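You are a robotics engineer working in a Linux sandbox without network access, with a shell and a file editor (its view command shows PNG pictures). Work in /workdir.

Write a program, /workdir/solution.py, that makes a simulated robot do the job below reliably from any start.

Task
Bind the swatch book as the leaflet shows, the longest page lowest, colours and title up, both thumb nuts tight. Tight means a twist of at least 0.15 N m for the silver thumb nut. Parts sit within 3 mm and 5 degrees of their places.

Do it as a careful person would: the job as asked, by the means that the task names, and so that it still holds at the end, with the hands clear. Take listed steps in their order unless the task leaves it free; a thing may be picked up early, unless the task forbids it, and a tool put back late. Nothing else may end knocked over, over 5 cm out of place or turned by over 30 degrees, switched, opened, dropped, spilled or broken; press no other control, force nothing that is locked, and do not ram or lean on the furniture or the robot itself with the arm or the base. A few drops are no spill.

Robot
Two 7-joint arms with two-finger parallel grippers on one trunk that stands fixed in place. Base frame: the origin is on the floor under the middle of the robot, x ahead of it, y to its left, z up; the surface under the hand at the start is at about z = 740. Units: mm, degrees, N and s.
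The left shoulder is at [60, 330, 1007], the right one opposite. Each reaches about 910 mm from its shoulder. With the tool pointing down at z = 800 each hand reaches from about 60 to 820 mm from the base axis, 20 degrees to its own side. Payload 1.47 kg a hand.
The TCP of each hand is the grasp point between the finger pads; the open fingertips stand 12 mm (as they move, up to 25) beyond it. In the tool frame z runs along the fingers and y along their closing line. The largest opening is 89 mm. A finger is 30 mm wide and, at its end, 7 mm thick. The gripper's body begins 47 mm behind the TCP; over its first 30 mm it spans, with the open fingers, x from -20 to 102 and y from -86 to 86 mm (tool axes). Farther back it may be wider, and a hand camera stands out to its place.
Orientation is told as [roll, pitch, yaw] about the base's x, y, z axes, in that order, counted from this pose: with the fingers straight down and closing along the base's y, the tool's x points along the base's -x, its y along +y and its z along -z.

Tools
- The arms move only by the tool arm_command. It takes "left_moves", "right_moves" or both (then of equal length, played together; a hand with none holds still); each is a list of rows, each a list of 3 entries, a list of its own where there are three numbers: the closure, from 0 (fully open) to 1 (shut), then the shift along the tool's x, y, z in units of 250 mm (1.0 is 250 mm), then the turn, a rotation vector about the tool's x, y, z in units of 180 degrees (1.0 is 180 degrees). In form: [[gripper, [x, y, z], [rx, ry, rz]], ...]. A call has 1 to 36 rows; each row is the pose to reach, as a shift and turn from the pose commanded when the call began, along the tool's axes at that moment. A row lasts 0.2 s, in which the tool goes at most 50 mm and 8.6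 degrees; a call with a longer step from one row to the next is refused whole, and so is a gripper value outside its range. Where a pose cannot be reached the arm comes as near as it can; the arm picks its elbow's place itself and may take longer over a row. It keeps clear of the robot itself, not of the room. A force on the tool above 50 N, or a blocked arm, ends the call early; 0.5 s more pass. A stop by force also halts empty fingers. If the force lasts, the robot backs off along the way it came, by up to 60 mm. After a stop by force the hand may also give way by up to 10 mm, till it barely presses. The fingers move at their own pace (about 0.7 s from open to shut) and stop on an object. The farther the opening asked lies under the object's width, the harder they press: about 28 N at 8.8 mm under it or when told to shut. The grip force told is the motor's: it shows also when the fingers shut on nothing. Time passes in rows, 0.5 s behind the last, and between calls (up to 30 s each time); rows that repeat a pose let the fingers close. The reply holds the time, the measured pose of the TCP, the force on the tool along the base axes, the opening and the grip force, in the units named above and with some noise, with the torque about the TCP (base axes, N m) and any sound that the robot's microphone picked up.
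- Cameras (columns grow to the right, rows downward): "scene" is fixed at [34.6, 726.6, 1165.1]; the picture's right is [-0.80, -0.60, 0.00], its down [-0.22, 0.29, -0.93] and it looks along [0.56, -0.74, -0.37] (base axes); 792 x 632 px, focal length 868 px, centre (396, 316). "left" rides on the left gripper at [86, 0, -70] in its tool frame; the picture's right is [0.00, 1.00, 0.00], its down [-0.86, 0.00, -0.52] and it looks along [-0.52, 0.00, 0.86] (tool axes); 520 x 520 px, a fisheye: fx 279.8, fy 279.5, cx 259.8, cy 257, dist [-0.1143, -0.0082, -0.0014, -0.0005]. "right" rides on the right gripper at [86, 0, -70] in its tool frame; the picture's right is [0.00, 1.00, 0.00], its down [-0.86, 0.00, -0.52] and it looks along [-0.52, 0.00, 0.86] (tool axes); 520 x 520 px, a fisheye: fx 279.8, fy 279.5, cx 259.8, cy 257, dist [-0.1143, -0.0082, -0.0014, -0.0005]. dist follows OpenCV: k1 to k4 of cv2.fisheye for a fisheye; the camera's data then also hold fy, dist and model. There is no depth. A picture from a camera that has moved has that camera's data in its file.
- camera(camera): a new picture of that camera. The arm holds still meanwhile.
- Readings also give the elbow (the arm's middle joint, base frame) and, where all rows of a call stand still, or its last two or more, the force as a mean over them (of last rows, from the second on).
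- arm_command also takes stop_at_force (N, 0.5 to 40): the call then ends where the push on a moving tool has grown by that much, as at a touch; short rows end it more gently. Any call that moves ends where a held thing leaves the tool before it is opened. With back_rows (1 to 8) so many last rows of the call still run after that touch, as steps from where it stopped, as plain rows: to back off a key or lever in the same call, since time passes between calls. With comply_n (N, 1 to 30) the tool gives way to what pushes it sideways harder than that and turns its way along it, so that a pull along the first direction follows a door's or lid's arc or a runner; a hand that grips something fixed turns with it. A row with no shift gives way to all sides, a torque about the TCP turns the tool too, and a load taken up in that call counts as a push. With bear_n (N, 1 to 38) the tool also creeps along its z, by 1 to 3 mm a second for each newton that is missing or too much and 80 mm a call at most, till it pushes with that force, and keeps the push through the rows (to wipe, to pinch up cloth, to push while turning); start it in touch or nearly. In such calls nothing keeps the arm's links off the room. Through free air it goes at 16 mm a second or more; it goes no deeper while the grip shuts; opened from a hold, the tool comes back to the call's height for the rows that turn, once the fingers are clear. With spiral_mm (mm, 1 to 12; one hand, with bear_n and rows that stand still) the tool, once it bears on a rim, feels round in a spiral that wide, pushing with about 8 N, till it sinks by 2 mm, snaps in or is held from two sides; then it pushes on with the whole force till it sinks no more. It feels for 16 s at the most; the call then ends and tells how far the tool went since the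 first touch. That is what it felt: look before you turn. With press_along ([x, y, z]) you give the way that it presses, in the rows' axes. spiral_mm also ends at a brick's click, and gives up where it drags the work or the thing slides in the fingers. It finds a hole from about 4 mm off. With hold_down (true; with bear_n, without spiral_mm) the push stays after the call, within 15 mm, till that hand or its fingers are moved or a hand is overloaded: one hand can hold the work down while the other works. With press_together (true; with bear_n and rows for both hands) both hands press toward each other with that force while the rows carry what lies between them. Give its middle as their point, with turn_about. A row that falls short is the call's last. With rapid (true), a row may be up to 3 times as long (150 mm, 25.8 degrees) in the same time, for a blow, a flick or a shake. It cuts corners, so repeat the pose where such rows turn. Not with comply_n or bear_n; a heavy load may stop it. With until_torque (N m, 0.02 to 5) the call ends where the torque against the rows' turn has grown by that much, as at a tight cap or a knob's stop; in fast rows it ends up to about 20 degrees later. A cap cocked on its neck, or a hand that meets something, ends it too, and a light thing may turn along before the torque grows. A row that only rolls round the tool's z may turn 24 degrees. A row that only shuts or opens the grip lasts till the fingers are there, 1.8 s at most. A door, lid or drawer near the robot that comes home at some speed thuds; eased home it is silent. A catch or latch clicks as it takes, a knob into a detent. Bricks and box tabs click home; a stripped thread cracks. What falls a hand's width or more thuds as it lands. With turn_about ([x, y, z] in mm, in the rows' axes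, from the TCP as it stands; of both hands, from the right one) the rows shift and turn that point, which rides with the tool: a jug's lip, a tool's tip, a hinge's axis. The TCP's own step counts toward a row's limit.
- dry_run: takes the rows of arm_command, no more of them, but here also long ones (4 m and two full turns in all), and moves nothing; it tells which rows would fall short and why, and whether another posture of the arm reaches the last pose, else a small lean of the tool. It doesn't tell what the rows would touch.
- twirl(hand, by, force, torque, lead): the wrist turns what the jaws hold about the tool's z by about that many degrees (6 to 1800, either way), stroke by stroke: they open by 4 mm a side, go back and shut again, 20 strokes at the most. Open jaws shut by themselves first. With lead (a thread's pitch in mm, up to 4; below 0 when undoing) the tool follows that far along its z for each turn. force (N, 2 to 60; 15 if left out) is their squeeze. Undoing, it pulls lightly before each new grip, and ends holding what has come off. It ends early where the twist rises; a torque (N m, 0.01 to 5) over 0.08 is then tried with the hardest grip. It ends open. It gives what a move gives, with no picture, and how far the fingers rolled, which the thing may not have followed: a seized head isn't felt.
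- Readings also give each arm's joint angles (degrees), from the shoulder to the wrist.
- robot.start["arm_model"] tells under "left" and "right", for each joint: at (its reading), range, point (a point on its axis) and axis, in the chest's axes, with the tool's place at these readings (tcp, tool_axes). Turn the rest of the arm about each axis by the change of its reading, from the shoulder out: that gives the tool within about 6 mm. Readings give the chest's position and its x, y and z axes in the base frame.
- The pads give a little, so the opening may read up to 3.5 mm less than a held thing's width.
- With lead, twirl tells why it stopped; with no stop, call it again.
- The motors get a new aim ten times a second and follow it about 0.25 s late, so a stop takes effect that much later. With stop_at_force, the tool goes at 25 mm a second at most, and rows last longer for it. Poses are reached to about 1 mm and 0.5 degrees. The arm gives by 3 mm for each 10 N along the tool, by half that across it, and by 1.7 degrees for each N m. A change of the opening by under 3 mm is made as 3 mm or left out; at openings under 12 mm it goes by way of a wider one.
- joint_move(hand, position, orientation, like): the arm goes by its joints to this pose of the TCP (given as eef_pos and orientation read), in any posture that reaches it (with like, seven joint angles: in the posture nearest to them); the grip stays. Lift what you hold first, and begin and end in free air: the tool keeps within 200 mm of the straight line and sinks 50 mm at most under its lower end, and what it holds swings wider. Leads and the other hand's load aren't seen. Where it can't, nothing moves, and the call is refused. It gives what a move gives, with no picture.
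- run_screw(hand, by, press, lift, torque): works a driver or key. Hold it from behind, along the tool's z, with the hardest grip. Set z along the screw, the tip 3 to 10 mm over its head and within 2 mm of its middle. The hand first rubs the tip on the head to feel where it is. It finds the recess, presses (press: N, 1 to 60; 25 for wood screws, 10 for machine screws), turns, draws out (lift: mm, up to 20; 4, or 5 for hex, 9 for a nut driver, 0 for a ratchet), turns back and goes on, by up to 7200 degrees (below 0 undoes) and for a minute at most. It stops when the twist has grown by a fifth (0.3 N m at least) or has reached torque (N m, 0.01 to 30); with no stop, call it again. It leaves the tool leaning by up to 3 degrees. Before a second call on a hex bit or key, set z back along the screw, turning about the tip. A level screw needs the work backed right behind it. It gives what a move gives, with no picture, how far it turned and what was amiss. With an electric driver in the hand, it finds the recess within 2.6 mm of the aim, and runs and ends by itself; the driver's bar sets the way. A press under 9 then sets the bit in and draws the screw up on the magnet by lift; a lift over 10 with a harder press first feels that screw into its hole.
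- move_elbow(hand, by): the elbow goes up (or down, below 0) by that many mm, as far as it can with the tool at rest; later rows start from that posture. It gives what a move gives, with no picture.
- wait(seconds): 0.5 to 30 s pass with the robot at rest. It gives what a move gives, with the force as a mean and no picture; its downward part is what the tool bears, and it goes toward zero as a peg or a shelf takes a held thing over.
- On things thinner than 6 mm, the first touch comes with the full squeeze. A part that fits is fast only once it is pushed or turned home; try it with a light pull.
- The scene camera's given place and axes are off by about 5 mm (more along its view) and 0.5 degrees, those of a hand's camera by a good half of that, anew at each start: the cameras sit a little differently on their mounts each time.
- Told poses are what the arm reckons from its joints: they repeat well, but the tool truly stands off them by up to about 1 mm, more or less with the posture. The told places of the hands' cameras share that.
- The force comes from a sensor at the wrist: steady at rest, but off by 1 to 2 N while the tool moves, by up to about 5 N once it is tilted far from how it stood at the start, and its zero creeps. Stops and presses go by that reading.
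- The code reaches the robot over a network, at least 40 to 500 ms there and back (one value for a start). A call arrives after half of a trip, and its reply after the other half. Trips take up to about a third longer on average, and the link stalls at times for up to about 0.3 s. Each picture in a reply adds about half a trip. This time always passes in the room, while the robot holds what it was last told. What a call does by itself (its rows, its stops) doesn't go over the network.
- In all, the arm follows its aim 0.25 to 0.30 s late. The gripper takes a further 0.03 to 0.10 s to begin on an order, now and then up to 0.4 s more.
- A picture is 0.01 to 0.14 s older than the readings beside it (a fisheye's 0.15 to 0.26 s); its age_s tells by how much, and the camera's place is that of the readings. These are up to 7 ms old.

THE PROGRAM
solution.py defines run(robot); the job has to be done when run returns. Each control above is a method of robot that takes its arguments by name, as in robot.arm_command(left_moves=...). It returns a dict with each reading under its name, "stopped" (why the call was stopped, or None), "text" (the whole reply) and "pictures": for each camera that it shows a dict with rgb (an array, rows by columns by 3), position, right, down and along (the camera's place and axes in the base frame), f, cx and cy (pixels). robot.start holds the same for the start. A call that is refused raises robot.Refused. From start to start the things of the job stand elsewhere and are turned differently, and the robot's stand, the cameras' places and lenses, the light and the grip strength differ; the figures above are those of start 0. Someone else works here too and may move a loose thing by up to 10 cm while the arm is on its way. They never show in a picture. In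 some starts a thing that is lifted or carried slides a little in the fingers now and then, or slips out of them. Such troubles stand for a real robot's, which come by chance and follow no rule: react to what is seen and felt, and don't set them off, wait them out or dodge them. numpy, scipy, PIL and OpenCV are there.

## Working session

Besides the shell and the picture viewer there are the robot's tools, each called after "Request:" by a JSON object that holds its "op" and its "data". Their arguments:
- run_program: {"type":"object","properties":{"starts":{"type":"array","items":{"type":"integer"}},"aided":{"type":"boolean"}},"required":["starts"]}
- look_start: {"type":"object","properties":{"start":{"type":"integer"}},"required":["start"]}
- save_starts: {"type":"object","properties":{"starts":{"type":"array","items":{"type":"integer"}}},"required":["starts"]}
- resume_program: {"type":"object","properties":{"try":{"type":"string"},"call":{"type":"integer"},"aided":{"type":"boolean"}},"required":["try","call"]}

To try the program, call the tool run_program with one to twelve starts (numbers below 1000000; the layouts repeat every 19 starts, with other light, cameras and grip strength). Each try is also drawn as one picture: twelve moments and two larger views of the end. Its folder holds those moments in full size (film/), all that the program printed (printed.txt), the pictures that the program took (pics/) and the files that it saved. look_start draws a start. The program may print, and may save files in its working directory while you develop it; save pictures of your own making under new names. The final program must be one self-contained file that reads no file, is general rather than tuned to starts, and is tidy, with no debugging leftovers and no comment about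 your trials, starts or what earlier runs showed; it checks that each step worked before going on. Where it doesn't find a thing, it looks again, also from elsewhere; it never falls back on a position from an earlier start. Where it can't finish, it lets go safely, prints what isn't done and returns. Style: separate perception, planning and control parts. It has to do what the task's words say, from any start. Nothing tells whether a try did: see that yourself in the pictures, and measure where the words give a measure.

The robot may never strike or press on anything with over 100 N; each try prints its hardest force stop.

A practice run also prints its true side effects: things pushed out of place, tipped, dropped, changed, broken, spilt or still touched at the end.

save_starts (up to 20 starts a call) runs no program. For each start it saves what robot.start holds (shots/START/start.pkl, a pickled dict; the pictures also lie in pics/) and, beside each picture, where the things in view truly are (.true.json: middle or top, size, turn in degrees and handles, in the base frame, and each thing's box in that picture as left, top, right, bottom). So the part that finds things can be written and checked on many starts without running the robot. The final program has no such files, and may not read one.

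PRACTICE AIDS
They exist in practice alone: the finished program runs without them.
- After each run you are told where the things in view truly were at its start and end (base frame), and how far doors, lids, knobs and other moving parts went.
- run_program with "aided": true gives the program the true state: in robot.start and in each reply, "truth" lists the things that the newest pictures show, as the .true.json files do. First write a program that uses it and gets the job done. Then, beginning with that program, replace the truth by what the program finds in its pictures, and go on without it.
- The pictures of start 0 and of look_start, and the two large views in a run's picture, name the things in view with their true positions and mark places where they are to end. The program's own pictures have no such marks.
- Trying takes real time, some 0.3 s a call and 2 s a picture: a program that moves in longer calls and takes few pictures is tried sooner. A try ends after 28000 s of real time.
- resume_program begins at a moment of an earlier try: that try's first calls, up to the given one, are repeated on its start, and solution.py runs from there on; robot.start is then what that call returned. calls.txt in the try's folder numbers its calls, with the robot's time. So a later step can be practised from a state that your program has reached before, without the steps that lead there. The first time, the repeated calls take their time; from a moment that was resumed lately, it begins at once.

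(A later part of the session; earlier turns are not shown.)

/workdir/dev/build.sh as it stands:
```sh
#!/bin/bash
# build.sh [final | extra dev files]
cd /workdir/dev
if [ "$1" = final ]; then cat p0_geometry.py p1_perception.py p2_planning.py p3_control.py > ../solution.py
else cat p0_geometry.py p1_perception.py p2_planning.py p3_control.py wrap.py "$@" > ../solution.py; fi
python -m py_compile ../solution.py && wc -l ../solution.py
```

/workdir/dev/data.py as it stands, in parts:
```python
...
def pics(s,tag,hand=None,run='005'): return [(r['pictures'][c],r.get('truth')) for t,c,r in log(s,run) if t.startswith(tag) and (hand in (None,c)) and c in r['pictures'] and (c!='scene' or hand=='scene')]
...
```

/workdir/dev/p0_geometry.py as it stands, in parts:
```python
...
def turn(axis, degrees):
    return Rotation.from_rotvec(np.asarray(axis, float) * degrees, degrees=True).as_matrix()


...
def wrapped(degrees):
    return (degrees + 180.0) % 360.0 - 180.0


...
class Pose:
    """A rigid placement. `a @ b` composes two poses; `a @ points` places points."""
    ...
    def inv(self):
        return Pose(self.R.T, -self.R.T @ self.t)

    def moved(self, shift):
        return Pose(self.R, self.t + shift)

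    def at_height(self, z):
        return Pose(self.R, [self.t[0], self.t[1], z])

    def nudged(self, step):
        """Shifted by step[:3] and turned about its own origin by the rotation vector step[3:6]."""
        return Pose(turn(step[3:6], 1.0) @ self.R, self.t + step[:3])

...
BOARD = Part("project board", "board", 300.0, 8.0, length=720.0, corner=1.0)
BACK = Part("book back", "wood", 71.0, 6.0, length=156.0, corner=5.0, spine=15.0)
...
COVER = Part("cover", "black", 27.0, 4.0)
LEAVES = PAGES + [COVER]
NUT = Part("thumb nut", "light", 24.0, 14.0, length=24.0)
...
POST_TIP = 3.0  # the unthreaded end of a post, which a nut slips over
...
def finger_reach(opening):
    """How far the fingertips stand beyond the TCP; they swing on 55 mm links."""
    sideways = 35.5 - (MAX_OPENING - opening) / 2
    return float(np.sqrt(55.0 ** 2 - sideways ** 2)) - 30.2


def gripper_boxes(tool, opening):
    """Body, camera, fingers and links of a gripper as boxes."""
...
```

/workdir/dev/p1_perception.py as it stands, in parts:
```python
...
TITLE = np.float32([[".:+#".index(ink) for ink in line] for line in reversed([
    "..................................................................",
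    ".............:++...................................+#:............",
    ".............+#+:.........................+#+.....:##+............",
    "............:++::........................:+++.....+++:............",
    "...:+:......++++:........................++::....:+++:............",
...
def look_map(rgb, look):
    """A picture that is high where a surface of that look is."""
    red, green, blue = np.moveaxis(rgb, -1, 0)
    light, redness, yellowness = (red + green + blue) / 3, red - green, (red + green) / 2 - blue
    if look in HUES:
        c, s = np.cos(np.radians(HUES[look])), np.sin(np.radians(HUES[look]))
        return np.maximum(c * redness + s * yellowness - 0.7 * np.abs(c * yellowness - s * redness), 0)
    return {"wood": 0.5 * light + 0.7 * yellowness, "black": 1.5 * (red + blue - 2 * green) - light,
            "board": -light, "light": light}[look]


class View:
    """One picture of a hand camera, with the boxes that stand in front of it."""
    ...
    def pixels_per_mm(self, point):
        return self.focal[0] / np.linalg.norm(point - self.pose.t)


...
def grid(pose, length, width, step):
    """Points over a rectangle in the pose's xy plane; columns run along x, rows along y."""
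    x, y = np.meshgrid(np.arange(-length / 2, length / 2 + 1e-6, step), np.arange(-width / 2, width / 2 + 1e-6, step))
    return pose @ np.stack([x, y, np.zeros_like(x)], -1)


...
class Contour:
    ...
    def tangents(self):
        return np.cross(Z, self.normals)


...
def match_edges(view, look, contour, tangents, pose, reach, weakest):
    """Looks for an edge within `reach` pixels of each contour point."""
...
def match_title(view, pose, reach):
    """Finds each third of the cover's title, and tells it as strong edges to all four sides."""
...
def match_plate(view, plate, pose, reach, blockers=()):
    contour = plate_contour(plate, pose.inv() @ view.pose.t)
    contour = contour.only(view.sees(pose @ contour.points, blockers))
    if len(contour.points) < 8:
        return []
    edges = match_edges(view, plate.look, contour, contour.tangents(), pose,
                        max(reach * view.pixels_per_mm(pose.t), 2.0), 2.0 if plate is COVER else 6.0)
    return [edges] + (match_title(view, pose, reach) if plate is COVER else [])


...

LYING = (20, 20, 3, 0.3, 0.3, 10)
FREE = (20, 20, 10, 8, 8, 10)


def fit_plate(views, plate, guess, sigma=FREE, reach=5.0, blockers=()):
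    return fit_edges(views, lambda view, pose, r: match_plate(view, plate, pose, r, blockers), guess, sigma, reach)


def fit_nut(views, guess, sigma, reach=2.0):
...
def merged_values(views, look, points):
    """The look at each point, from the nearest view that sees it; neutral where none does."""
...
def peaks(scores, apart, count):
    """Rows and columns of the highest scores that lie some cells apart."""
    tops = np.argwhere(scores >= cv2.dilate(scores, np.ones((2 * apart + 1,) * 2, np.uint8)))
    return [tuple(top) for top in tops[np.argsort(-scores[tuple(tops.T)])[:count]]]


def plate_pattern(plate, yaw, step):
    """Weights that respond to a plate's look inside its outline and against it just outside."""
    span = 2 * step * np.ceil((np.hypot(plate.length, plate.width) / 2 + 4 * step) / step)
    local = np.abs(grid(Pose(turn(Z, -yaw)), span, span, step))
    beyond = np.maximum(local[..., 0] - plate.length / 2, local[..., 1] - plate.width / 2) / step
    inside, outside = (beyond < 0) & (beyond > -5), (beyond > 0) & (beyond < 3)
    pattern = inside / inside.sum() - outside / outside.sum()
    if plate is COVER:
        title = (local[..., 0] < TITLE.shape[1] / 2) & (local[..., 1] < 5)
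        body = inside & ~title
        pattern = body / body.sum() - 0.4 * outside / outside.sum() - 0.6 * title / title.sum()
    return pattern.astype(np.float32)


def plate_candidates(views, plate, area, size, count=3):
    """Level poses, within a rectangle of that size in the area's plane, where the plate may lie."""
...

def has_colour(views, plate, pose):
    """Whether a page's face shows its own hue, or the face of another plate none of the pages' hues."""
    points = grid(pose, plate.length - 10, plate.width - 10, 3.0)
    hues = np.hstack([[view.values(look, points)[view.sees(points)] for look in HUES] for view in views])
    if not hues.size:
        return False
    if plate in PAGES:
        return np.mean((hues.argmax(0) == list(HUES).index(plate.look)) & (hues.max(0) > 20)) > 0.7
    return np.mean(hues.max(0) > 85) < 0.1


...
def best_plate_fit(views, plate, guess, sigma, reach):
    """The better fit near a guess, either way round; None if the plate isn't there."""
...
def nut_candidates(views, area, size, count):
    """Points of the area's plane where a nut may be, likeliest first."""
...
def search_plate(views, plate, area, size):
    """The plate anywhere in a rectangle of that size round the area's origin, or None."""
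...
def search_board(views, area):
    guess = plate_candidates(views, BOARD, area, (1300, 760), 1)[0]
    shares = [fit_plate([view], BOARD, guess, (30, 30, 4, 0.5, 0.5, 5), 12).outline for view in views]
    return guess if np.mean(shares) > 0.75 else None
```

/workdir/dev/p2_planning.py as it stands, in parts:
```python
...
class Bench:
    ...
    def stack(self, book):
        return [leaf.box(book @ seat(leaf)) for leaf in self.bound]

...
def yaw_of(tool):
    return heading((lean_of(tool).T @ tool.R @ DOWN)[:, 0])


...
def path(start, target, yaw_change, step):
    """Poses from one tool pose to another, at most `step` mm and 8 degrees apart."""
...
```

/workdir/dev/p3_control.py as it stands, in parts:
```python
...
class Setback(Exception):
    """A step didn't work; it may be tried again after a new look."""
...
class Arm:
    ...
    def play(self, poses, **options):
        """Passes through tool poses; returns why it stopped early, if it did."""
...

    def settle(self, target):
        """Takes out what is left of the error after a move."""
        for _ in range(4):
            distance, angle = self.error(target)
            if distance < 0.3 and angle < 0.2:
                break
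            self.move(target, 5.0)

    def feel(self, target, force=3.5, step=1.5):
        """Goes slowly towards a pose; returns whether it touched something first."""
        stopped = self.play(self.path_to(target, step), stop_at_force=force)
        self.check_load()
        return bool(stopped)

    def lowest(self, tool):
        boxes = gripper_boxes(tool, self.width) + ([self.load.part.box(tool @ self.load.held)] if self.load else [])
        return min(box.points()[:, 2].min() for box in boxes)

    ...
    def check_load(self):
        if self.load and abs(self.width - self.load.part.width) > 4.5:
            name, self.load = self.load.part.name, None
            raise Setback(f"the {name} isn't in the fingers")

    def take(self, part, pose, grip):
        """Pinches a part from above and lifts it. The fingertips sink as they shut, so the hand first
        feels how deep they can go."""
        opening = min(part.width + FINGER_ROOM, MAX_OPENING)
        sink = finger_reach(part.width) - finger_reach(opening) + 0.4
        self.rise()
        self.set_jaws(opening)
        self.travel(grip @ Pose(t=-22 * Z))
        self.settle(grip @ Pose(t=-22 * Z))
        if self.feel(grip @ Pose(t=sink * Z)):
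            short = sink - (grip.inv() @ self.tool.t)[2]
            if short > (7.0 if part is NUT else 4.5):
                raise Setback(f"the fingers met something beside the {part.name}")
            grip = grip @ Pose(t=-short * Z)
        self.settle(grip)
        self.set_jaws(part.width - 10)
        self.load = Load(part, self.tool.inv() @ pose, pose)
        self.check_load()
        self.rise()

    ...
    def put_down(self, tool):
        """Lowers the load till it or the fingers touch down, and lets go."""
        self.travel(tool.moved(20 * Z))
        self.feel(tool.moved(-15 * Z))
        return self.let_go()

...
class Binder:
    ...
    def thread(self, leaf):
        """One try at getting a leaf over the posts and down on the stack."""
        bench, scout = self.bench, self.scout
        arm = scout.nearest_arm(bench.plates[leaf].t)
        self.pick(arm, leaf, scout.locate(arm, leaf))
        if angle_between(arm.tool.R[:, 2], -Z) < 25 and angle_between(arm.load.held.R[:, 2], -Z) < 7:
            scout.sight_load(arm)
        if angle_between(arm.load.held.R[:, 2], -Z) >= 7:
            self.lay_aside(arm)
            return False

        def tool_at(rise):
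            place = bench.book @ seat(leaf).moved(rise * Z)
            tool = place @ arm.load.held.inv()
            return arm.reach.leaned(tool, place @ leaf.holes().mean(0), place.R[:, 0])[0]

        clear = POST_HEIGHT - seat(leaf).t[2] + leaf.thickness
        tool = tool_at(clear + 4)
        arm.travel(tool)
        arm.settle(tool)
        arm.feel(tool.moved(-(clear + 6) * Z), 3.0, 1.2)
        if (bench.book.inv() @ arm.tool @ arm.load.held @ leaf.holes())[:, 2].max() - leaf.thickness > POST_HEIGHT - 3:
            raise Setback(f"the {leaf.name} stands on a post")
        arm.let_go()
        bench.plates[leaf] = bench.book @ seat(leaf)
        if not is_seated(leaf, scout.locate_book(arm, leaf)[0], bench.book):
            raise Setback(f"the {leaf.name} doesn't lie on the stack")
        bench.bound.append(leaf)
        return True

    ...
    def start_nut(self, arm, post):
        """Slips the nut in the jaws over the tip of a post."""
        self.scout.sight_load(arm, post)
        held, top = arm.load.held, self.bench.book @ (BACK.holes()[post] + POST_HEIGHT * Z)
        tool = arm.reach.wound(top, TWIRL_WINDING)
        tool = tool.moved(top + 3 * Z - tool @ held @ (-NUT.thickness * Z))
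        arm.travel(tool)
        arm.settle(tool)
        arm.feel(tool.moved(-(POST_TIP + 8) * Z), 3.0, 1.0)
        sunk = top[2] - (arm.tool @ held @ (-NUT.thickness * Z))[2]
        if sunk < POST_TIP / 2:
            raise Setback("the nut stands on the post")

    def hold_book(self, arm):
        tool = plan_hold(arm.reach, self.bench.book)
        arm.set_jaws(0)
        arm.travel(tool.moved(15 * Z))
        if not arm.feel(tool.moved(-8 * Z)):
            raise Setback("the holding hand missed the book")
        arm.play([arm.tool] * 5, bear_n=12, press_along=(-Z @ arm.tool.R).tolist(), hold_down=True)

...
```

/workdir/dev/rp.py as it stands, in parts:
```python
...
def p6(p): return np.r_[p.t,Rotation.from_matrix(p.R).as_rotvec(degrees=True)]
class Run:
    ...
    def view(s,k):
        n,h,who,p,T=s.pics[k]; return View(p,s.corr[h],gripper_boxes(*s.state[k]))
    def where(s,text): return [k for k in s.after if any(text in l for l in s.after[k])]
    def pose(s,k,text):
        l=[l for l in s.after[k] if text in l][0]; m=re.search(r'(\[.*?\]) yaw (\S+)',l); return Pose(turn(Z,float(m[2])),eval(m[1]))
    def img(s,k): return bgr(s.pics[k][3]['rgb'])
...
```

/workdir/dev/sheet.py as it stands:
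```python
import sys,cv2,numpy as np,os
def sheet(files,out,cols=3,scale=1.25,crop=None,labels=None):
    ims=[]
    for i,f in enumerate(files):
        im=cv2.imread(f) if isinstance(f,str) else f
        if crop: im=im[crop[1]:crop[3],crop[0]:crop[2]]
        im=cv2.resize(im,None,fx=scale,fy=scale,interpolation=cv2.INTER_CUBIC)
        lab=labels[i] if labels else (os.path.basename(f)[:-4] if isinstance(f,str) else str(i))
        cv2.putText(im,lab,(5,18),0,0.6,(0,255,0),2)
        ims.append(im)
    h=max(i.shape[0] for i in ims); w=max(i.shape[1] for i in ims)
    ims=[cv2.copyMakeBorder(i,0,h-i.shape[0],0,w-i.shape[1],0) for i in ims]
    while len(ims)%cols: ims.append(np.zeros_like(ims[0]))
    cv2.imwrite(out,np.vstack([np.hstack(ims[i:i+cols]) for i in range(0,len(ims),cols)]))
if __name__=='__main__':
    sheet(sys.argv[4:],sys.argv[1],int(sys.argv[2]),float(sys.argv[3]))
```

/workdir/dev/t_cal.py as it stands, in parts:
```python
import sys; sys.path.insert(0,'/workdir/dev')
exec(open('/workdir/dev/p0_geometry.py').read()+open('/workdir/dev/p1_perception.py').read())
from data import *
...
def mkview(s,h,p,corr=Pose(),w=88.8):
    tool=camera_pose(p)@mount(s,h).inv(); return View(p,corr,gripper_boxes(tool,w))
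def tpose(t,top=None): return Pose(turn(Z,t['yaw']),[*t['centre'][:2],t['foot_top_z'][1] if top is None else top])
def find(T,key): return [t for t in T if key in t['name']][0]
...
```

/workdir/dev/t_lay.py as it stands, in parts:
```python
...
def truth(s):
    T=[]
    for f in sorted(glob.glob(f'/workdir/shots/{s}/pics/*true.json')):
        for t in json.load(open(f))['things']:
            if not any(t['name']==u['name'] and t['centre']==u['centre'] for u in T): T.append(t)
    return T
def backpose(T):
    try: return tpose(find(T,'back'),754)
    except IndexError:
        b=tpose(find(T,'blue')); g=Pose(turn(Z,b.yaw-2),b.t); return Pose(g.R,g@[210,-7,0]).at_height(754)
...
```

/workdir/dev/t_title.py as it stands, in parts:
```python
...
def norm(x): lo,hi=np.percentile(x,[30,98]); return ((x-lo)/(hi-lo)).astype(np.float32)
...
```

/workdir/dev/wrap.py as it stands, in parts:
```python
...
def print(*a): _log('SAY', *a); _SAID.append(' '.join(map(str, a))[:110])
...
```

```bash
cd /workdir; python - <<'E'
g=open('dev/p0_geometry.py').read()
g=g.replace('''        """Shifted by step[:3] and turned about its own origin by the rotation vector step[3:6]."""
        return Pose(turn(step[3:6], 1.0) @ self.R, self.t + step[:3])''','''        """Shifted by step[:3] and turned by the rotation vector step[3:6], both in its own frame."""
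        return self @ Pose(turn(step[3:6], 1.0), step[:3])''')
open('dev/p0_geometry.py','w').write(g)
s=open('dev/p1_perception.py').read()
s=s.replace('''    return {"wood": 0.5 * light + 0.7 * yellowness, "black": 1.5 * (red + blue - 2 * green) - light,
            "board": -light, "light": light}[look]''','''    if look == "black":
        # Where it shines it is as light as the board, but still a little redder.
        return 2 * np.clip(redness, -10, 10) - light - np.maximum(np.hypot(redness, yellowness) - 15, 0)
    return {"wood": 0.5 * light + 0.7 * yellowness, "board": -light, "light": light}[look]''')
s=s.replace('''    if len(contour.points) < 8:
        return []
    edges = match_edges(view, plate.look, contour, contour.tangents(), pose,
                        max(reach * view.pixels_per_mm(pose.t), 2.0), 2.0 if plate is COVER else 6.0)
    return [edges] + (match_title(view, pose, reach) if plate is COVER else [])''','''    found = match_title(view, pose, reach) if plate is COVER else []
    if len(contour.points) >= 8 and (plate is not COVER or reach <= 2):  # the cover's edges are faint
        found.append(match_edges(view, plate.look, contour, contour.tangents(), pose,
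                                 max(reach * view.pixels_per_mm(pose.t), 2.0), 2.0 if plate is COVER else 6.0))
    return found''')
s=s.replace('''def fit_plate(views, plate, guess, sigma=FREE, reach=5.0, blockers=()):
''','''def fit_plate(views, plate, guess, sigma=FREE, reach=5.0, blockers=()):
    if plate is COVER:  # too narrow for its roll to show
        sigma = np.minimum(sigma, (np.inf, np.inf, np.inf, 1.0, np.inf, np.inf))
''')
s=s.replace("LYING = (20, 20, 3, 0.3, 0.3, 10)\n","")
open('dev/p1_perception.py','w').write(s)

c=open('dev/p3_control.py').read()
a=c.index("    def settle(self, target):"); b=c.index("    def lowest(self")
c=c[:a]+'''    def settle(self, target):
        """The arm goes in steps of about 1 mm and half a degree; this finds the step nearest to a pose."""
        for _ in range(5):
            miss, yaw = target.t - self.tool.t, wrapped(yaw_of(target) - yaw_of(self.tool))
            if np.linalg.norm(miss[:2]) < 0.6 and abs(miss[2]) < 0.7 and abs(yaw) < 0.35:
                break
            self.play([Pose(turn(Z, 0.7 * yaw * (abs(yaw) >= 0.35)) @ self.tool.R, self.tool.t + 0.7 * miss)])
        self.check_load()

    def feel(self, shift, force=3.5, step=1.5):
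        """Shifts slowly; returns whether it touched something on the way."""
        stopped = self.play(path(self.tool, self.tool.moved(shift), 0.0, step), stop_at_force=force)
        self.check_load()
        return bool(stopped)

'''+c[b:]
c=c.replace('''        if self.feel(grip @ Pose(t=sink * Z)):
            short = sink - (grip.inv() @ self.tool.t)[2]
            if short > (7.0 if part is NUT else 4.5):
                raise Setback(f"the fingers met something beside the {part.name}")
            grip = grip @ Pose(t=-short * Z)
        self.settle(grip)
''','''        self.feel((22 + sink) * grip.R[:, 2])
        if sink - (grip.inv() @ self.tool.t)[2] > (7.0 if part is NUT else 4.5):
            raise Setback(f"the fingers met something beside the {part.name}")
        self.play([self.tool.moved(-sink * grip.R[:, 2])])
''')
c=c.replace("self.feel(tool.moved(-15 * Z))","self.feel(-35 * Z)")
c=c.replace("arm.feel(tool.moved(-(clear + 6) * Z), 3.0, 1.2)","arm.feel(-(clear + 6) * Z, 3.0, 1.2)")
c=c.replace("arm.feel(tool.moved(-(POST_TIP + 8) * Z), 3.0, 1.0)","arm.feel(-(POST_TIP + 8) * Z, 3.0, 1.0)")
c=c.replace("arm.feel(tool.moved(-8 * Z))","arm.feel(-25 * Z)")
open('dev/p3_control.py','w').write(c)
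E
cat > dev/t1.py <<'E'
exec(open('/workdir/dev/rp.py').read())
r=Run('006'); ims=[]
for k in r.where('fit_load cover'):
    v=r.view(k); tool=r.state[k][0]; g=r.pose(k,'fit_load cover'); g=Pose(g.R,tool@[0,0,finger_reach(27)-6])
    f=fit_plate([v],COVER,g,FREE,8); print(k,'hand',p6(g.inv()@f.pose),round(f.outline,2),round(f.marks,2),f.doubt)
for k in r.where('best_plate_fit<locate cover ['):
    v=r.view(k); g=r.pose(k,'locate cover'); f=best_plate_fit([v],COVER,g,FREE,8); print(k,'lying',f.pose.t,p6(g.inv()@f.pose)[3:],round(f.outline,2),round(f.marks,2))
b=Pose(turn(Z,-82.5),[576,66,748])
V=[View(r.pics[k][3],Pose(),gripper_boxes(*r.state[k])) for k in range(4)]
for vs in (V[:2],V[2:]):
    print([ (c.t,c.yaw) for c in plate_candidates(vs,COVER,b.at_height(763),(860,440))], search_plate(vs,COVER,b,(860,440)))
    print(nut_candidates(vs,b.moved(14*Z),(760,340),4))
sheet([r.img(k) for k in range(4)],'/workdir/v/a.png',4,0.8)
E
python dev/t1.py
```

```text
38 hand [ 0.02  0.01 -0.46 -0.18 -0.1  -0.15] 0.88 1.0 [0.08 0.03 0.11 0.75 0.1  0.04]
41 hand [ 0.36  0.01 -0.95 -0.07 -0.41 -0.03] 0.89 1.0 [0.08 0.03 0.11 0.75 0.1  0.04]
45 hand [-0.77 -0.06 -2.79  1.17 -0.62  0.42] 0.91 1.0 [0.08 0.04 0.12 0.78 0.11 0.04]
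48 hand [-0.4  -0.07 -0.27  0.55 -0.47  0.47] 0.88 1.0 [0.08 0.04 0.11 0.76 0.11 0.04]
51 hand [-0.15 -0.25 -3.17  0.42  0.04  0.4 ] 0.88 1.0 [0.08 0.04 0.12 0.76 0.11 0.04]
54 hand [-0.13  0.1  -0.67  0.61 -0.24  0.37] 0.86 1.0 [0.08 0.04 0.11 0.76 0.11 0.04]
59 hand [ 1.11 -0.3   0.71  0.72 -0.19  0.21] 0.41 0.0 [0.11 0.07 0.29 0.88 0.21 0.08]
64 hand [ 0.01 -0.09 -2.85  0.67 -0.33  0.41] 0.88 1.0 [0.08 0.04 0.12 0.76 0.11 0.04]
36 lying [ 680.72 -119.48  763.69] [ 0.2   0.29 -0.05] 0.69 1.0
39 lying [ 681.59 -121.54  763.84] [ 0.15  0.44 -0.03] 0.67 1.0
42 lying [596.29  68.92 769.89] [-0.09 -0.21 -0.2 ] 0.86 1.0
43 lying [595.66  68.77 770.29] [ 0.06 -0.51 -0.24] 0.77 1.0
46 lying [531.26 267.48 763.38] [ 0.   -0.54  0.05] 0.74 1.0
49 lying [532.97 273.01 763.62] [ 0.43 -0.74  0.02] 0.7 1.0
52 lying [534.66 278.24 763.47] [-0.1  -0.77 -0.01] 0.74 1.0
57 lying [548.93 285.53 752.22] [-0.21 -0.58 -0.01] 0.81 1.0
62 lying [543.62 348.86 752.56] [ 0.03 -0.78  0.05] 0.92 1.0
[(array([355.27,  57.11, 763.  ]), 69.50000000000001), (array([369.48, 159.85, 763.  ]), 93.5), (array([417.82, 118.3 , 763.  ]), 9.499999999999998)] None
[(1.3830721378326416, array([678.49, 306.44, 762.  ])), (0.9727236032485962, array([627.38, 326.94, 762.  ])), (0.8474167585372925, array([ 530.05, -190.19,  762.  ])), (0.7999584674835205, array([405.49, 173.66, 762.  ]))]
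[(array([ 681.09, -119.37,  763.  ]), -82.5), (array([ 606.74, -129.16,  763.  ]), -10.499999999999996), (array([578.53, 295.8 , 763.  ]), -82.5)] Fit(pose=<__main__.Pose object at 0x7f6043dc8170>, outline=0.8811910943024688, marks=1.0, count=248, doubt=array([0.26, 0.82, 0.91, 0.67, 0.57, 0.54]))
[(1.0179691314697266, array([670.09, 301.29, 762.  ])), (0.9264998435974121, array([390.88, 169.72, 762.  ])), (0.8789905309677124, array([617.99, 321.67, 762.  ])), (0.8439812660217285, array([ 526.34, -192.69,  762.  ]))]
```

View /workdir/v/a.png

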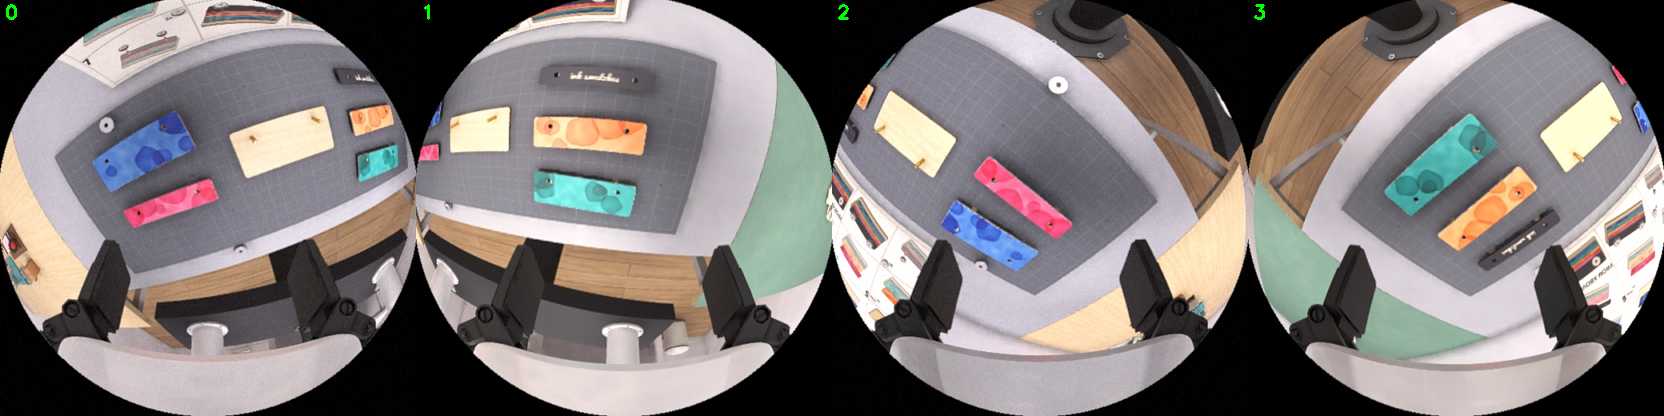

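```bash
cd /workdir; python - <<'E'
s=open('dev/p1_perception.py').read()
a=s.index('def plate_pattern'); b=s.index('def has_colour')
s=s[:a]+'''def plate_scores(values, plate, yaw, step):
    """How well a plate with that yaw fits at each cell of a top view."""
    def mean(image, where):
        return cv2.filter2D(image, -1, np.float32(where / where.sum()), borderType=cv2.BORDER_REPLICATE)

    span = 2 * step * np.ceil(np.hypot(plate.length, plate.width) / 2 / step + 4)
    x, y, _ = np.moveaxis(np.abs(grid(Pose(turn(Z, -yaw)), span, span, step)), -1, 0)
    beyond = np.maximum(x - plate.length / 2, y - plate.width / 2) / step
    if plate is COVER:  # a light bar in an even, dark face
        face, title = beyond < -0.8, (x < TITLE.shape[1] / 2 - 2) & (y < 4)
        level = mean(values, face)
        return (mean(values, title) - level) / (np.sqrt(np.abs(mean(values ** 2, face) - level ** 2)) + 0.1 * level + 3)
    return mean(values, (beyond < 0) & (beyond > -5)) - mean(values, (beyond > 0) & (beyond < 3))


def plate_candidates(views, plate, area, size, count=3):
    """Level poses, within a rectangle of that size in the area's plane, where the plate may lie."""
    step, yaws = (4.0, np.arange(-30, 31, 1.5)) if plate is BOARD else (2.5, np.arange(0, 180, 4))
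    points = grid(area, *size, step)
    values = merged_values(views, "light" if plate is COVER else plate.look, points)
    scores = np.stack([plate_scores(values, plate, yaw, step) for yaw in yaws])
    return [Pose(area.R @ turn(Z, yaws[scores[:, row, column].argmax()]), points[row, column])
            for row, column in peaks(scores.max(0), 8, count)]


'''+s[b:]
open('dev/p1_perception.py','w').write(s)
E
python dev/t1.py | tail -4 | cut -c1-330; cat > dev/t2.py <<'E'
exec(open('/workdir/dev/t_lay.py').read().split("if __name__=='__main__':")[0])
for s in STARTS:
    views=[mkview(s,h,pics(s,'survey',h)[0][0]) for h in ('left','right')]
    T=pics(s,'survey','left')[0][1]+pics(s,'survey','right')[0][1]+truth(s); t0=time.time()
    b=search_board(views,Pose(turn(Z,-90),[560,0,748])); line=f'{s}'
    for key,pl in zip(('blue','teal','orange','pink','cover','back'),LEAVES+[BACK]):
        g=tpose(find(T,key)) if pl is not BACK else backpose(T); f=search_plate(views,pl,b,(860,440))
        line+=f' {key}:'+('-' if f is None else f"{np.linalg.norm(f.pose.t-g.t):.0f}/{wrapped(f.pose.yaw-g.yaw):.0f}/{f.outline:.2f}/{f.marks:.2f}")
    print(line,[int(np.linalg.norm(c.t-tpose(find(T,'cover')).t)) for c in plate_candidates(views,COVER,b.at_height(763),(860,440))],round(time.time()-t0))
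E
python dev/t2.py; dev/build.sh
```

```text
[(array([ 683.25, -116.56,  763.  ]), -82.5), (array([590.09,  -2.75, 763.  ]), 5.4999999999999964), (array([573.97, 138.86, 763.  ]), 9.499999999999998)] Fit(pose=<__main__.Pose object at 0x7f922d7ed550>, outline=0.4394416982928912, marks=1.0, count=248, doubt=array([0.12, 0.1 , 0.71, 0.98, 0.59, 0.13]))
[(1.3830721378326416, array([678.49, 306.44, 762.  ])), (0.9727236032485962, array([627.38, 326.94, 762.  ])), (0.8474167585372925, array([ 530.05, -190.19,  762.  ])), (0.7999584674835205, array([405.49, 173.66, 762.  ]))]
[(array([ 681.09, -119.37,  763.  ]), -82.5), (array([580.18,  -4.05, 763.  ]), 5.4999999999999964), (array([556.95, 134.1 , 763.  ]), 9.499999999999998)] Fit(pose=<__main__.Pose object at 0x7f922d7edaf0>, outline=0.8811924494802952, marks=1.0, count=248, doubt=array([0.26, 0.82, 0.91, 0.67, 0.57, 0.54]))
[(1.0179691314697266, array([670.09, 301.29, 762.  ])), (0.9264998435974121, array([390.88, 169.72, 762.  ])), (0.8789905309677124, array([617.99, 321.67, 762.  ])), (0.8439812660217285, array([ 526.34, -192.69,  762.  ]))]
0 blue:6/-0/1.00/1.00 teal:9/-0/1.00/0.88 orange:13/-1/0.96/0.84 pink:6/0/1.00/1.00 cover:6/0/0.71/0.83 back:9/-0/0.99/0.99 [3, 289, 166] 14
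2 blue:4/-0/0.99/1.00 teal:5/-0/1.00/0.91 orange:4/1/0.86/0.71 pink:6/0/0.99/1.00 cover:6/-1/0.68/1.00 back:5/-0/1.00/1.00 [3, 292, 410] 14
7 blue:3/-0/1.00/1.00 teal:1/-0/1.00/0.91 orange:1/-0/1.00/1.00 pink:3/-0/1.00/1.00 cover:2/-1/1.00/1.00 back:2/-0/1.00/1.00 [3, 149, 287] 14
12 blue:6/0/1.00/0.97 teal:4/0/1.00/0.94 orange:9/-1/0.78/1.00 pink:8/0/1.00/1.00 cover:- back:3/-0/0.97/0.97 [285, 158, 406] 13
5 blue:5/0/1.00/0.97 teal:4/0/1.00/0.88 orange:5/-1/0.94/0.97 pink:6/0/1.00/1.00 cover:4/-0/0.65/1.00 back:4/0/0.97/0.97 [3, 149, 288] 14
6 blue:4/0/1.00/1.00 teal:5/-0/1.00/0.91 orange:4/-1/1.00/1.00 pink:2/1/1.00/1.00 cover:6/-2/0.57/0.96 back:5/0/0.99/0.99 [4, 146, 349] 15
15 blue:3/-0/1.00/1.00 teal:2/0/1.00/1.00 orange:2/0/1.00/1.00 pink:3/0/1.00/1.00 cover:2/-0/0.97/1.00 back:4/-0/1.00/1.00 [2, 284, 149] 15
16 blue:6/1/1.00/1.00 teal:3/0/1.00/0.84 orange:11/1/0.99/0.84 pink:8/1/1.00/1.00 cover:4/-1/0.65/0.83 back:4/0/0.98/0.98 [2, 292, 155] 15
17 blue:4/0/1.00/1.00 teal:5/-1/1.00/1.00 orange:10/-0/0.88/0.62 pink:5/0/0.99/1.00 cover:4/-2/0.67/0.83 back:2/-0/1.00/1.00 [2, 287, 407] 15
1449 ../solution.py
```

Request:
{"op": "run_program", "data": {"starts": [0]}}

```text
start 0: the program ran to its end; ended at 3955 s after 1885 calls; force stops 0; side effects: none; picture: runs/008_start0/film.png
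truly, at the start (base frame, mm): blue swatch page middle [612.0, 275.0, 760.0], turned -80.0 degrees; teal swatch page middle [512.0, -142.0, 760.0], turned -85.0 degrees; orange swatch page middle [601.0, -130.0, 760.0], turned -81.0 degrees; pink swatch page middle [523.0, 263.0, 760.0], turned -84.0 degrees; black book cover middle [680.0, -119.0, 761.0], turned -83.0 degrees; silver thumb nut middle [671.0, 306.0, 755.0], turned -129.0 degrees; silver thumb nut middle [395.0, 175.0, 748.0], turned 153.0 degrees; swatch book back middle [576.0, 68.0, 763.0], turned -82.0 degrees; grey project board middle [569.0, 67.0, 749.0], turned -82.0 degrees
truly, at the end (base frame, mm): blue swatch page middle [583.0, 70.0, 755.0], turned -81.0 degrees; teal swatch page middle [588.0, 71.0, 758.0], turned -81.0 degrees; orange swatch page middle [592.0, 71.0, 761.0], turned -81.0 degrees; pink swatch page middle [596.0, 71.0, 764.0], turned -81.0 degrees; black book cover middle [600.0, 72.0, 768.0], turned -81.0 degrees; silver thumb nut middle [592.0, 122.0, 777.0], turned 123.0 degrees; silver thumb nut middle [539.0, 126.0, 763.0], turned 139.0 degrees; grey project board middle [570.0, 67.0, 749.0], turned -82.0 degrees; swatch book back middle [580.0, 69.0, 763.0], turned -81.0 degrees
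nut isn't down and tight | To tighten the right thumb nut: no loose thumb nut was found | To tighten the right thumb nut: no loose thumb nut was found | To tighten the right thumb nut: no loose thumb nut was found | To tighten the right thumb nut: no loose thumb nut was found | To tighten the right thumb nut: no loose thumb nut was found | To tighten the right thumb nut: no loose thumb nut was found | To tighten the right thumb nut: no loose thumb nut was found | To tighten the right thumb nut: no loose thumb nut was found | Not done: tighten the right thumb nut; put the book back in its place [1885 calls, 3955.2 s]
```

```bash
cd /workdir; cat > dev/lg.sh <<'E'
#!/bin/bash
# lg.sh RUN FROM TO [pattern]: condensed log between two call numbers
f=$(ls -d /workdir/runs/$1*)/log.txt
awk -v a=$2 -v b=$3 '/^#[0-9]+ /{n=substr($1,2)+0} n>=a&&n<=b' $f | grep -E "${4:-^   =|SAY|STOP|REFUSED|Error|twirl}" | sed -E "s/ doubt \[[^]]*\]//; s/ [0-9.]+s$//; s/\{'stop_at_force': [0-9.]+\} //; s/: the force on the tool.*//; s/ \((left|right) hand\)//; s/, / /g" | cut -c1-${W:-200}
E
chmod +x dev/lg.sh; grep -n "SAY" runs/008_start0/log.txt | head -5; dev/lg.sh 008 225 345
```

```text
405:SAY To tighten the left thumb nut: the nut isn't down and tight
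881:SAY To tighten the right thumb nut: no loose thumb nut was found
1078:SAY To tighten the right thumb nut: no loose thumb nut was found
1273:SAY To tighten the right thumb nut: no loose thumb nut was found
1469:SAY To tighten the right thumb nut: no loose thumb nut was found
   = best_nut_fit<examine_nut [393.4 174.8 753.8] yaw -0.1 tilt 12.0 out 0.79 marks 1.00 n 180
   = best_nut_fit<examine_nut [393.2 174.8 754.5] yaw -0.7 tilt 10.5 out 0.84 marks 1.00 n 120
   = best_nut_fit<examine_nut [393.3 174.7 754.0] yaw -6.4 tilt 12.5 out 0.78 marks 1.00 n 180
#241 t390.4 l 16 feel<take<pick<fetch_nut<fasten pos [394.3 174.6 772.1] rpy [0.0 -0.1 5.0] w 40.3 F [-0.3 0.5 0.2] J [119 -38 -99 145 -59 45 -107] STOP stopped in row 14
#248 t407.6 l 20 feel<put_down<lay_aside<fetch_nut<fasten pos [444.9 181.7 779.6] rpy [-0.3 12.4 168.7] w 24.1 F [-0.5 0.5 0.0] J [78 11 -51 150 25 11 -7] STOP stopped in row 17
   = best_plate_fit<locate cover [596.5 70.2 769.1] yaw -83.0 tilt 0.9 out 0.73 marks 1.00 n 248
   = fit_plate<locate_book book back [576.0 67.5 753.0] yaw -82.7 tilt 0.0 out 0.99 marks 0.99 n 92 moved [-0.9 -0.3 0.2]
   = fit_nut<nut_height [590.3 119.6 781.8] yaw -82.7 tilt 0.0 out 0.35 marks 0.23 n 60 moved [0.3 -0.1 -1.3]
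   = fit_nut<nut_height [590.3 119.8 786.9] yaw -82.7 tilt 0.0 out 0.15 marks 0.31 n 60 moved [0.2 0.1 0.9]
   = fit_nut<nut_height [590.2 119.7 787.3] yaw -82.7 tilt 0.0 out 0.18 marks 0.33 n 60 moved [0.1 0.0 -1.8]
   = best_nut_fit<examine_nut [450.5 181.0 760.7] yaw 120.7 tilt 3.8 out 0.94 marks 0.97 n 120
   = fit_nut<examine_nut [450.5 180.9 760.6] yaw 120.7 tilt 0.0 out 0.90 marks 0.93 n 120 moved [0.0 -0.0 -0.1]
   = fit_nut<fit_load [591.1 117.6 804.8] yaw -35.9 tilt 0.8 out 0.89 marks 1.00 n 48 moved [0.8 -2.7 0.0]
   = fit_plate<sight_load book back [575.9 67.3 753.0] yaw -82.9 tilt 0.0 out 0.91 marks 0.91 n 143 moved [-0.1 -0.1 0.1]
#278 t455.8 l 11 feel<start_nut<fasten pos [588.9 121.3 803.4] rpy [-0.2 -0.1 -66.6] w 23.2 F [-0.4 0.2 0.6] J [167 -37 -140 102 -29 50 154] STOP stopped in row 8
#282 t465.1 r 17 feel<hold_book<fasten pos [563.8 0.8 786.1] rpy [-32.2 0.1 -172.8] w 0.0 F [0.3 0.1 2.0] J [54 41 -36 101 71 57 -29] STOP stopped in row 14
#284 t474.6 l twirl run_down<fasten pos [589.9 122.0 803.2] rpy [0.1 0.0 163.5] w 35.3 F [-0.3 0.2 0.3] J [148 -58 -111 99 -59 67 39]   rolled 130.0 T [-0.04 -0.05 0.0]
#286 t481.6 l twirl run_down<fasten pos [588.6 121.5 803.7] rpy [-0.1 -0.3 -66.9] w 0.0 F [-0.5 0.2 0.3] J [157 -44 -126 101 -42 55 160]  STOP the jaws are shut and hold nothing rolled 0.0 T [-0.02 -0
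#288 t484.8 l twirl run_down<fasten pos [588.6 121.5 803.0] rpy [-0.2 0.1 -66.4] w 0.0 F [-0.1 0.4 0.4] J [157 -44 -127 101 -42 56 161]  STOP the jaws are shut and hold nothing rolled 0.0 T [-0.03 -0.
#290 t488.0 l twirl run_down<fasten pos [589.1 120.7 803.0] rpy [-0.2 0.1 -66.4] w 0.0 F [-0.1 0.3 0.2] J [158 -44 -127 101 -42 56 161]  STOP the jaws are shut and hold nothing rolled 0.0 T [-0.05 -0.
#292 t491.2 l twirl run_down<fasten pos [589.1 121.7 803.2] rpy [-0.6 -0.5 -66.9] w 0.0 F [-0.4 0.1 0.0] J [157 -45 -126 101 -42 56 160]  STOP the jaws are shut and hold nothing rolled 0.0 T [-0.01 -0
#294 t494.5 l twirl run_down<fasten pos [589.0 121.6 803.3] rpy [-0.2 0.1 -66.4] w 0.0 F [-0.4 0.2 0.1] J [157 -44 -127 101 -42 56 161]  STOP the jaws are shut and hold nothing rolled 0.0 T [-0.04 -0.
#296 t497.7 l twirl run_down<fasten pos [589.0 121.6 803.3] rpy [-0.2 0.1 -66.4] w 0.0 F [-0.3 0.3 0.1] J [157 -44 -127 101 -42 56 161]  STOP the jaws are shut and hold nothing rolled 0.0 T [-0.06 -0.
#298 t500.9 l twirl run_down<fasten pos [588.7 121.3 803.5] rpy [-0.1 -0.4 -66.9] w 0.0 F [-0.5 0.4 -0.2] J [157 -44 -126 101 -42 55 161]  STOP the jaws are shut and hold nothing rolled 0.0 T [-0.06 -
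#300 t504.3 l twirl run_down<fasten pos [588.9 120.8 803.4] rpy [-0.1 -0.1 -66.6] w 0.0 F [-0.1 0.4 0.1] J [157 -44 -127 101 -42 56 161]  STOP the jaws are shut and hold nothing rolled 0.0 T [-0.06 -0
#302 t507.5 l twirl run_down<fasten pos [588.9 120.8 803.4] rpy [-0.1 -0.1 -66.6] w 0.0 F [-0.1 0.2 0.1] J [157 -44 -127 101 -42 56 161]  STOP the jaws are shut and hold nothing rolled 0.0 T [-0.03 -0
#304 t510.7 l twirl run_down<fasten pos [588.9 122.2 803.6] rpy [-0.1 -0.1 -66.6] w 0.0 F [-0.2 0.2 0.1] J [157 -44 -127 101 -42 56 161]  STOP the jaws are shut and hold nothing rolled 0.0 T [-0.03 -0
#306 t513.9 l twirl run_down<fasten pos [588.7 120.8 803.6] rpy [-0.6 -0.2 -66.6] w 0.0 F [-0.1 0.4 0.1] J [157 -45 -126 101 -42 56 160]  STOP the jaws are shut and hold nothing rolled 0.0 T [-0.06 -0
#308 t517.1 l twirl run_down<fasten pos [589.0 121.4 803.3] rpy [-0.1 -0.1 -66.6] w 0.0 F [-0.3 0.5 0.1] J [157 -44 -127 101 -42 56 161]  STOP the jaws are shut and hold nothing rolled 0.0 T [-0.08 -0
#310 t520.3 l twirl run_down<fasten pos [589.0 121.4 803.2] rpy [-0.1 -0.1 -66.6] w 0.0 F [-0.3 0.4 0.2] J [157 -44 -127 101 -42 56 161]  STOP the jaws are shut and hold nothing rolled 0.0 T [-0.06 -0
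#312 t523.5 l twirl run_down<fasten pos [589.0 121.4 803.2] rpy [-0.1 -0.1 -66.6] w 0.0 F [-0.2 0.4 0.2] J [157 -44 -127 101 -42 56 161]  STOP the jaws are shut and hold nothing rolled 0.0 T [-0.06 -0
#314 t526.8 l twirl run_down<fasten pos [589.0 121.4 803.2] rpy [-0.1 -0.1 -66.6] w 0.0 F [-0.2 0.3 0.1] J [157 -44 -127 101 -42 56 161]  STOP the jaws are shut and hold nothing rolled 0.0 T [-0.05 -0
#316 t530.0 l twirl run_down<fasten pos [589.0 121.4 803.2] rpy [-0.1 -0.1 -66.6] w 0.0 F [-0.2 0.4 0.2] J [157 -44 -127 101 -42 56 161]  STOP the jaws are shut and hold nothing rolled 0.0 T [-0.06 -0
#318 t533.2 l twirl run_down<fasten pos [588.1 120.9 803.4] rpy [-0.6 -0.2 -66.6] w 0.0 F [-0.1 0.3 0.0] J [157 -45 -126 101 -42 56 161]  STOP the jaws are shut and hold nothing rolled 0.0 T [-0.05 -0
#320 t536.4 l twirl run_down<fasten pos [589.5 120.7 803.5] rpy [-0.1 -0.1 -66.6] w 0.0 F [-0.2 0.2 0.0] J [157 -44 -127 101 -42 56 161]  STOP the jaws are shut and hold nothing rolled 0.0 T [-0.04 -0
#322 t539.7 l twirl run_down<fasten pos [589.0 121.7 803.5] rpy [-0.1 -0.1 -66.6] w 0.0 F [-0.1 0.2 -0.1] J [157 -44 -127 101 -42 56 161]  STOP the jaws are shut and hold nothing rolled 0.0 T [-0.03 -
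#324 t542.9 l twirl run_down<fasten pos [589.0 121.7 803.5] rpy [-0.1 -0.1 -66.6] w 0.0 F [-0.1 0.2 -0.1] J [157 -44 -127 101 -42 56 161]  STOP the jaws are shut and hold nothing rolled 0.0 T [-0.04 0
#326 t546.1 l twirl run_down<fasten pos [588.5 121.3 803.2] rpy [-0.4 0.2 -66.5] w 0.0 F [0.2 0.3 -0.2] J [157 -45 -127 101 -42 56 161]  STOP the jaws are shut and hold nothing rolled 0.0 T [-0.04 0.0
#328 t549.3 l twirl run_down<fasten pos [589.1 120.6 803.5] rpy [-0.3 -0.3 -66.5] w 0.0 F [0.2 0.3 -0.3] J [157 -44 -126 101 -42 56 161]  STOP the jaws are shut and hold nothing rolled 0.0 T [-0.05 0.
#330 t552.5 l twirl run_down<fasten pos [588.8 121.3 803.5] rpy [-0.4 0.2 -66.5] w 0.0 F [0.0 0.2 -0.2] J [157 -45 -127 101 -42 56 161]  STOP the jaws are shut and hold nothing rolled 0.0 T [-0.04 0.0
   = best_plate_fit<locate cover [598.1 70.8 769.8] yaw -82.6 tilt 1.2 out 0.77 marks 1.00 n 248
   = fit_plate<locate_book book back [578.3 68.7 753.8] yaw -82.3 tilt 0.1 out 0.82 marks 0.82 n 119 moved [-0.3 0.6 0.4]
   = fit_nut<nut_height [591.7 120.8 782.0] yaw -82.3 tilt 0.0 out 0.33 marks 0.16 n 60 moved [-0.2 -0.2 -1.8]
   = fit_nut<nut_height [591.7 120.9 785.8] yaw -82.3 tilt 0.1 out 0.18 marks 0.21 n 60 moved [-0.1 -0.1 -1.1]
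   = fit_nut<nut_height [591.4 121.0 789.0] yaw -82.3 tilt 0.0 out 0.13 marks 0.04 n 60 moved [-0.5 -0.1 -0.8]
SAY To tighten the left thumb nut: the nut isn't down and tight
```

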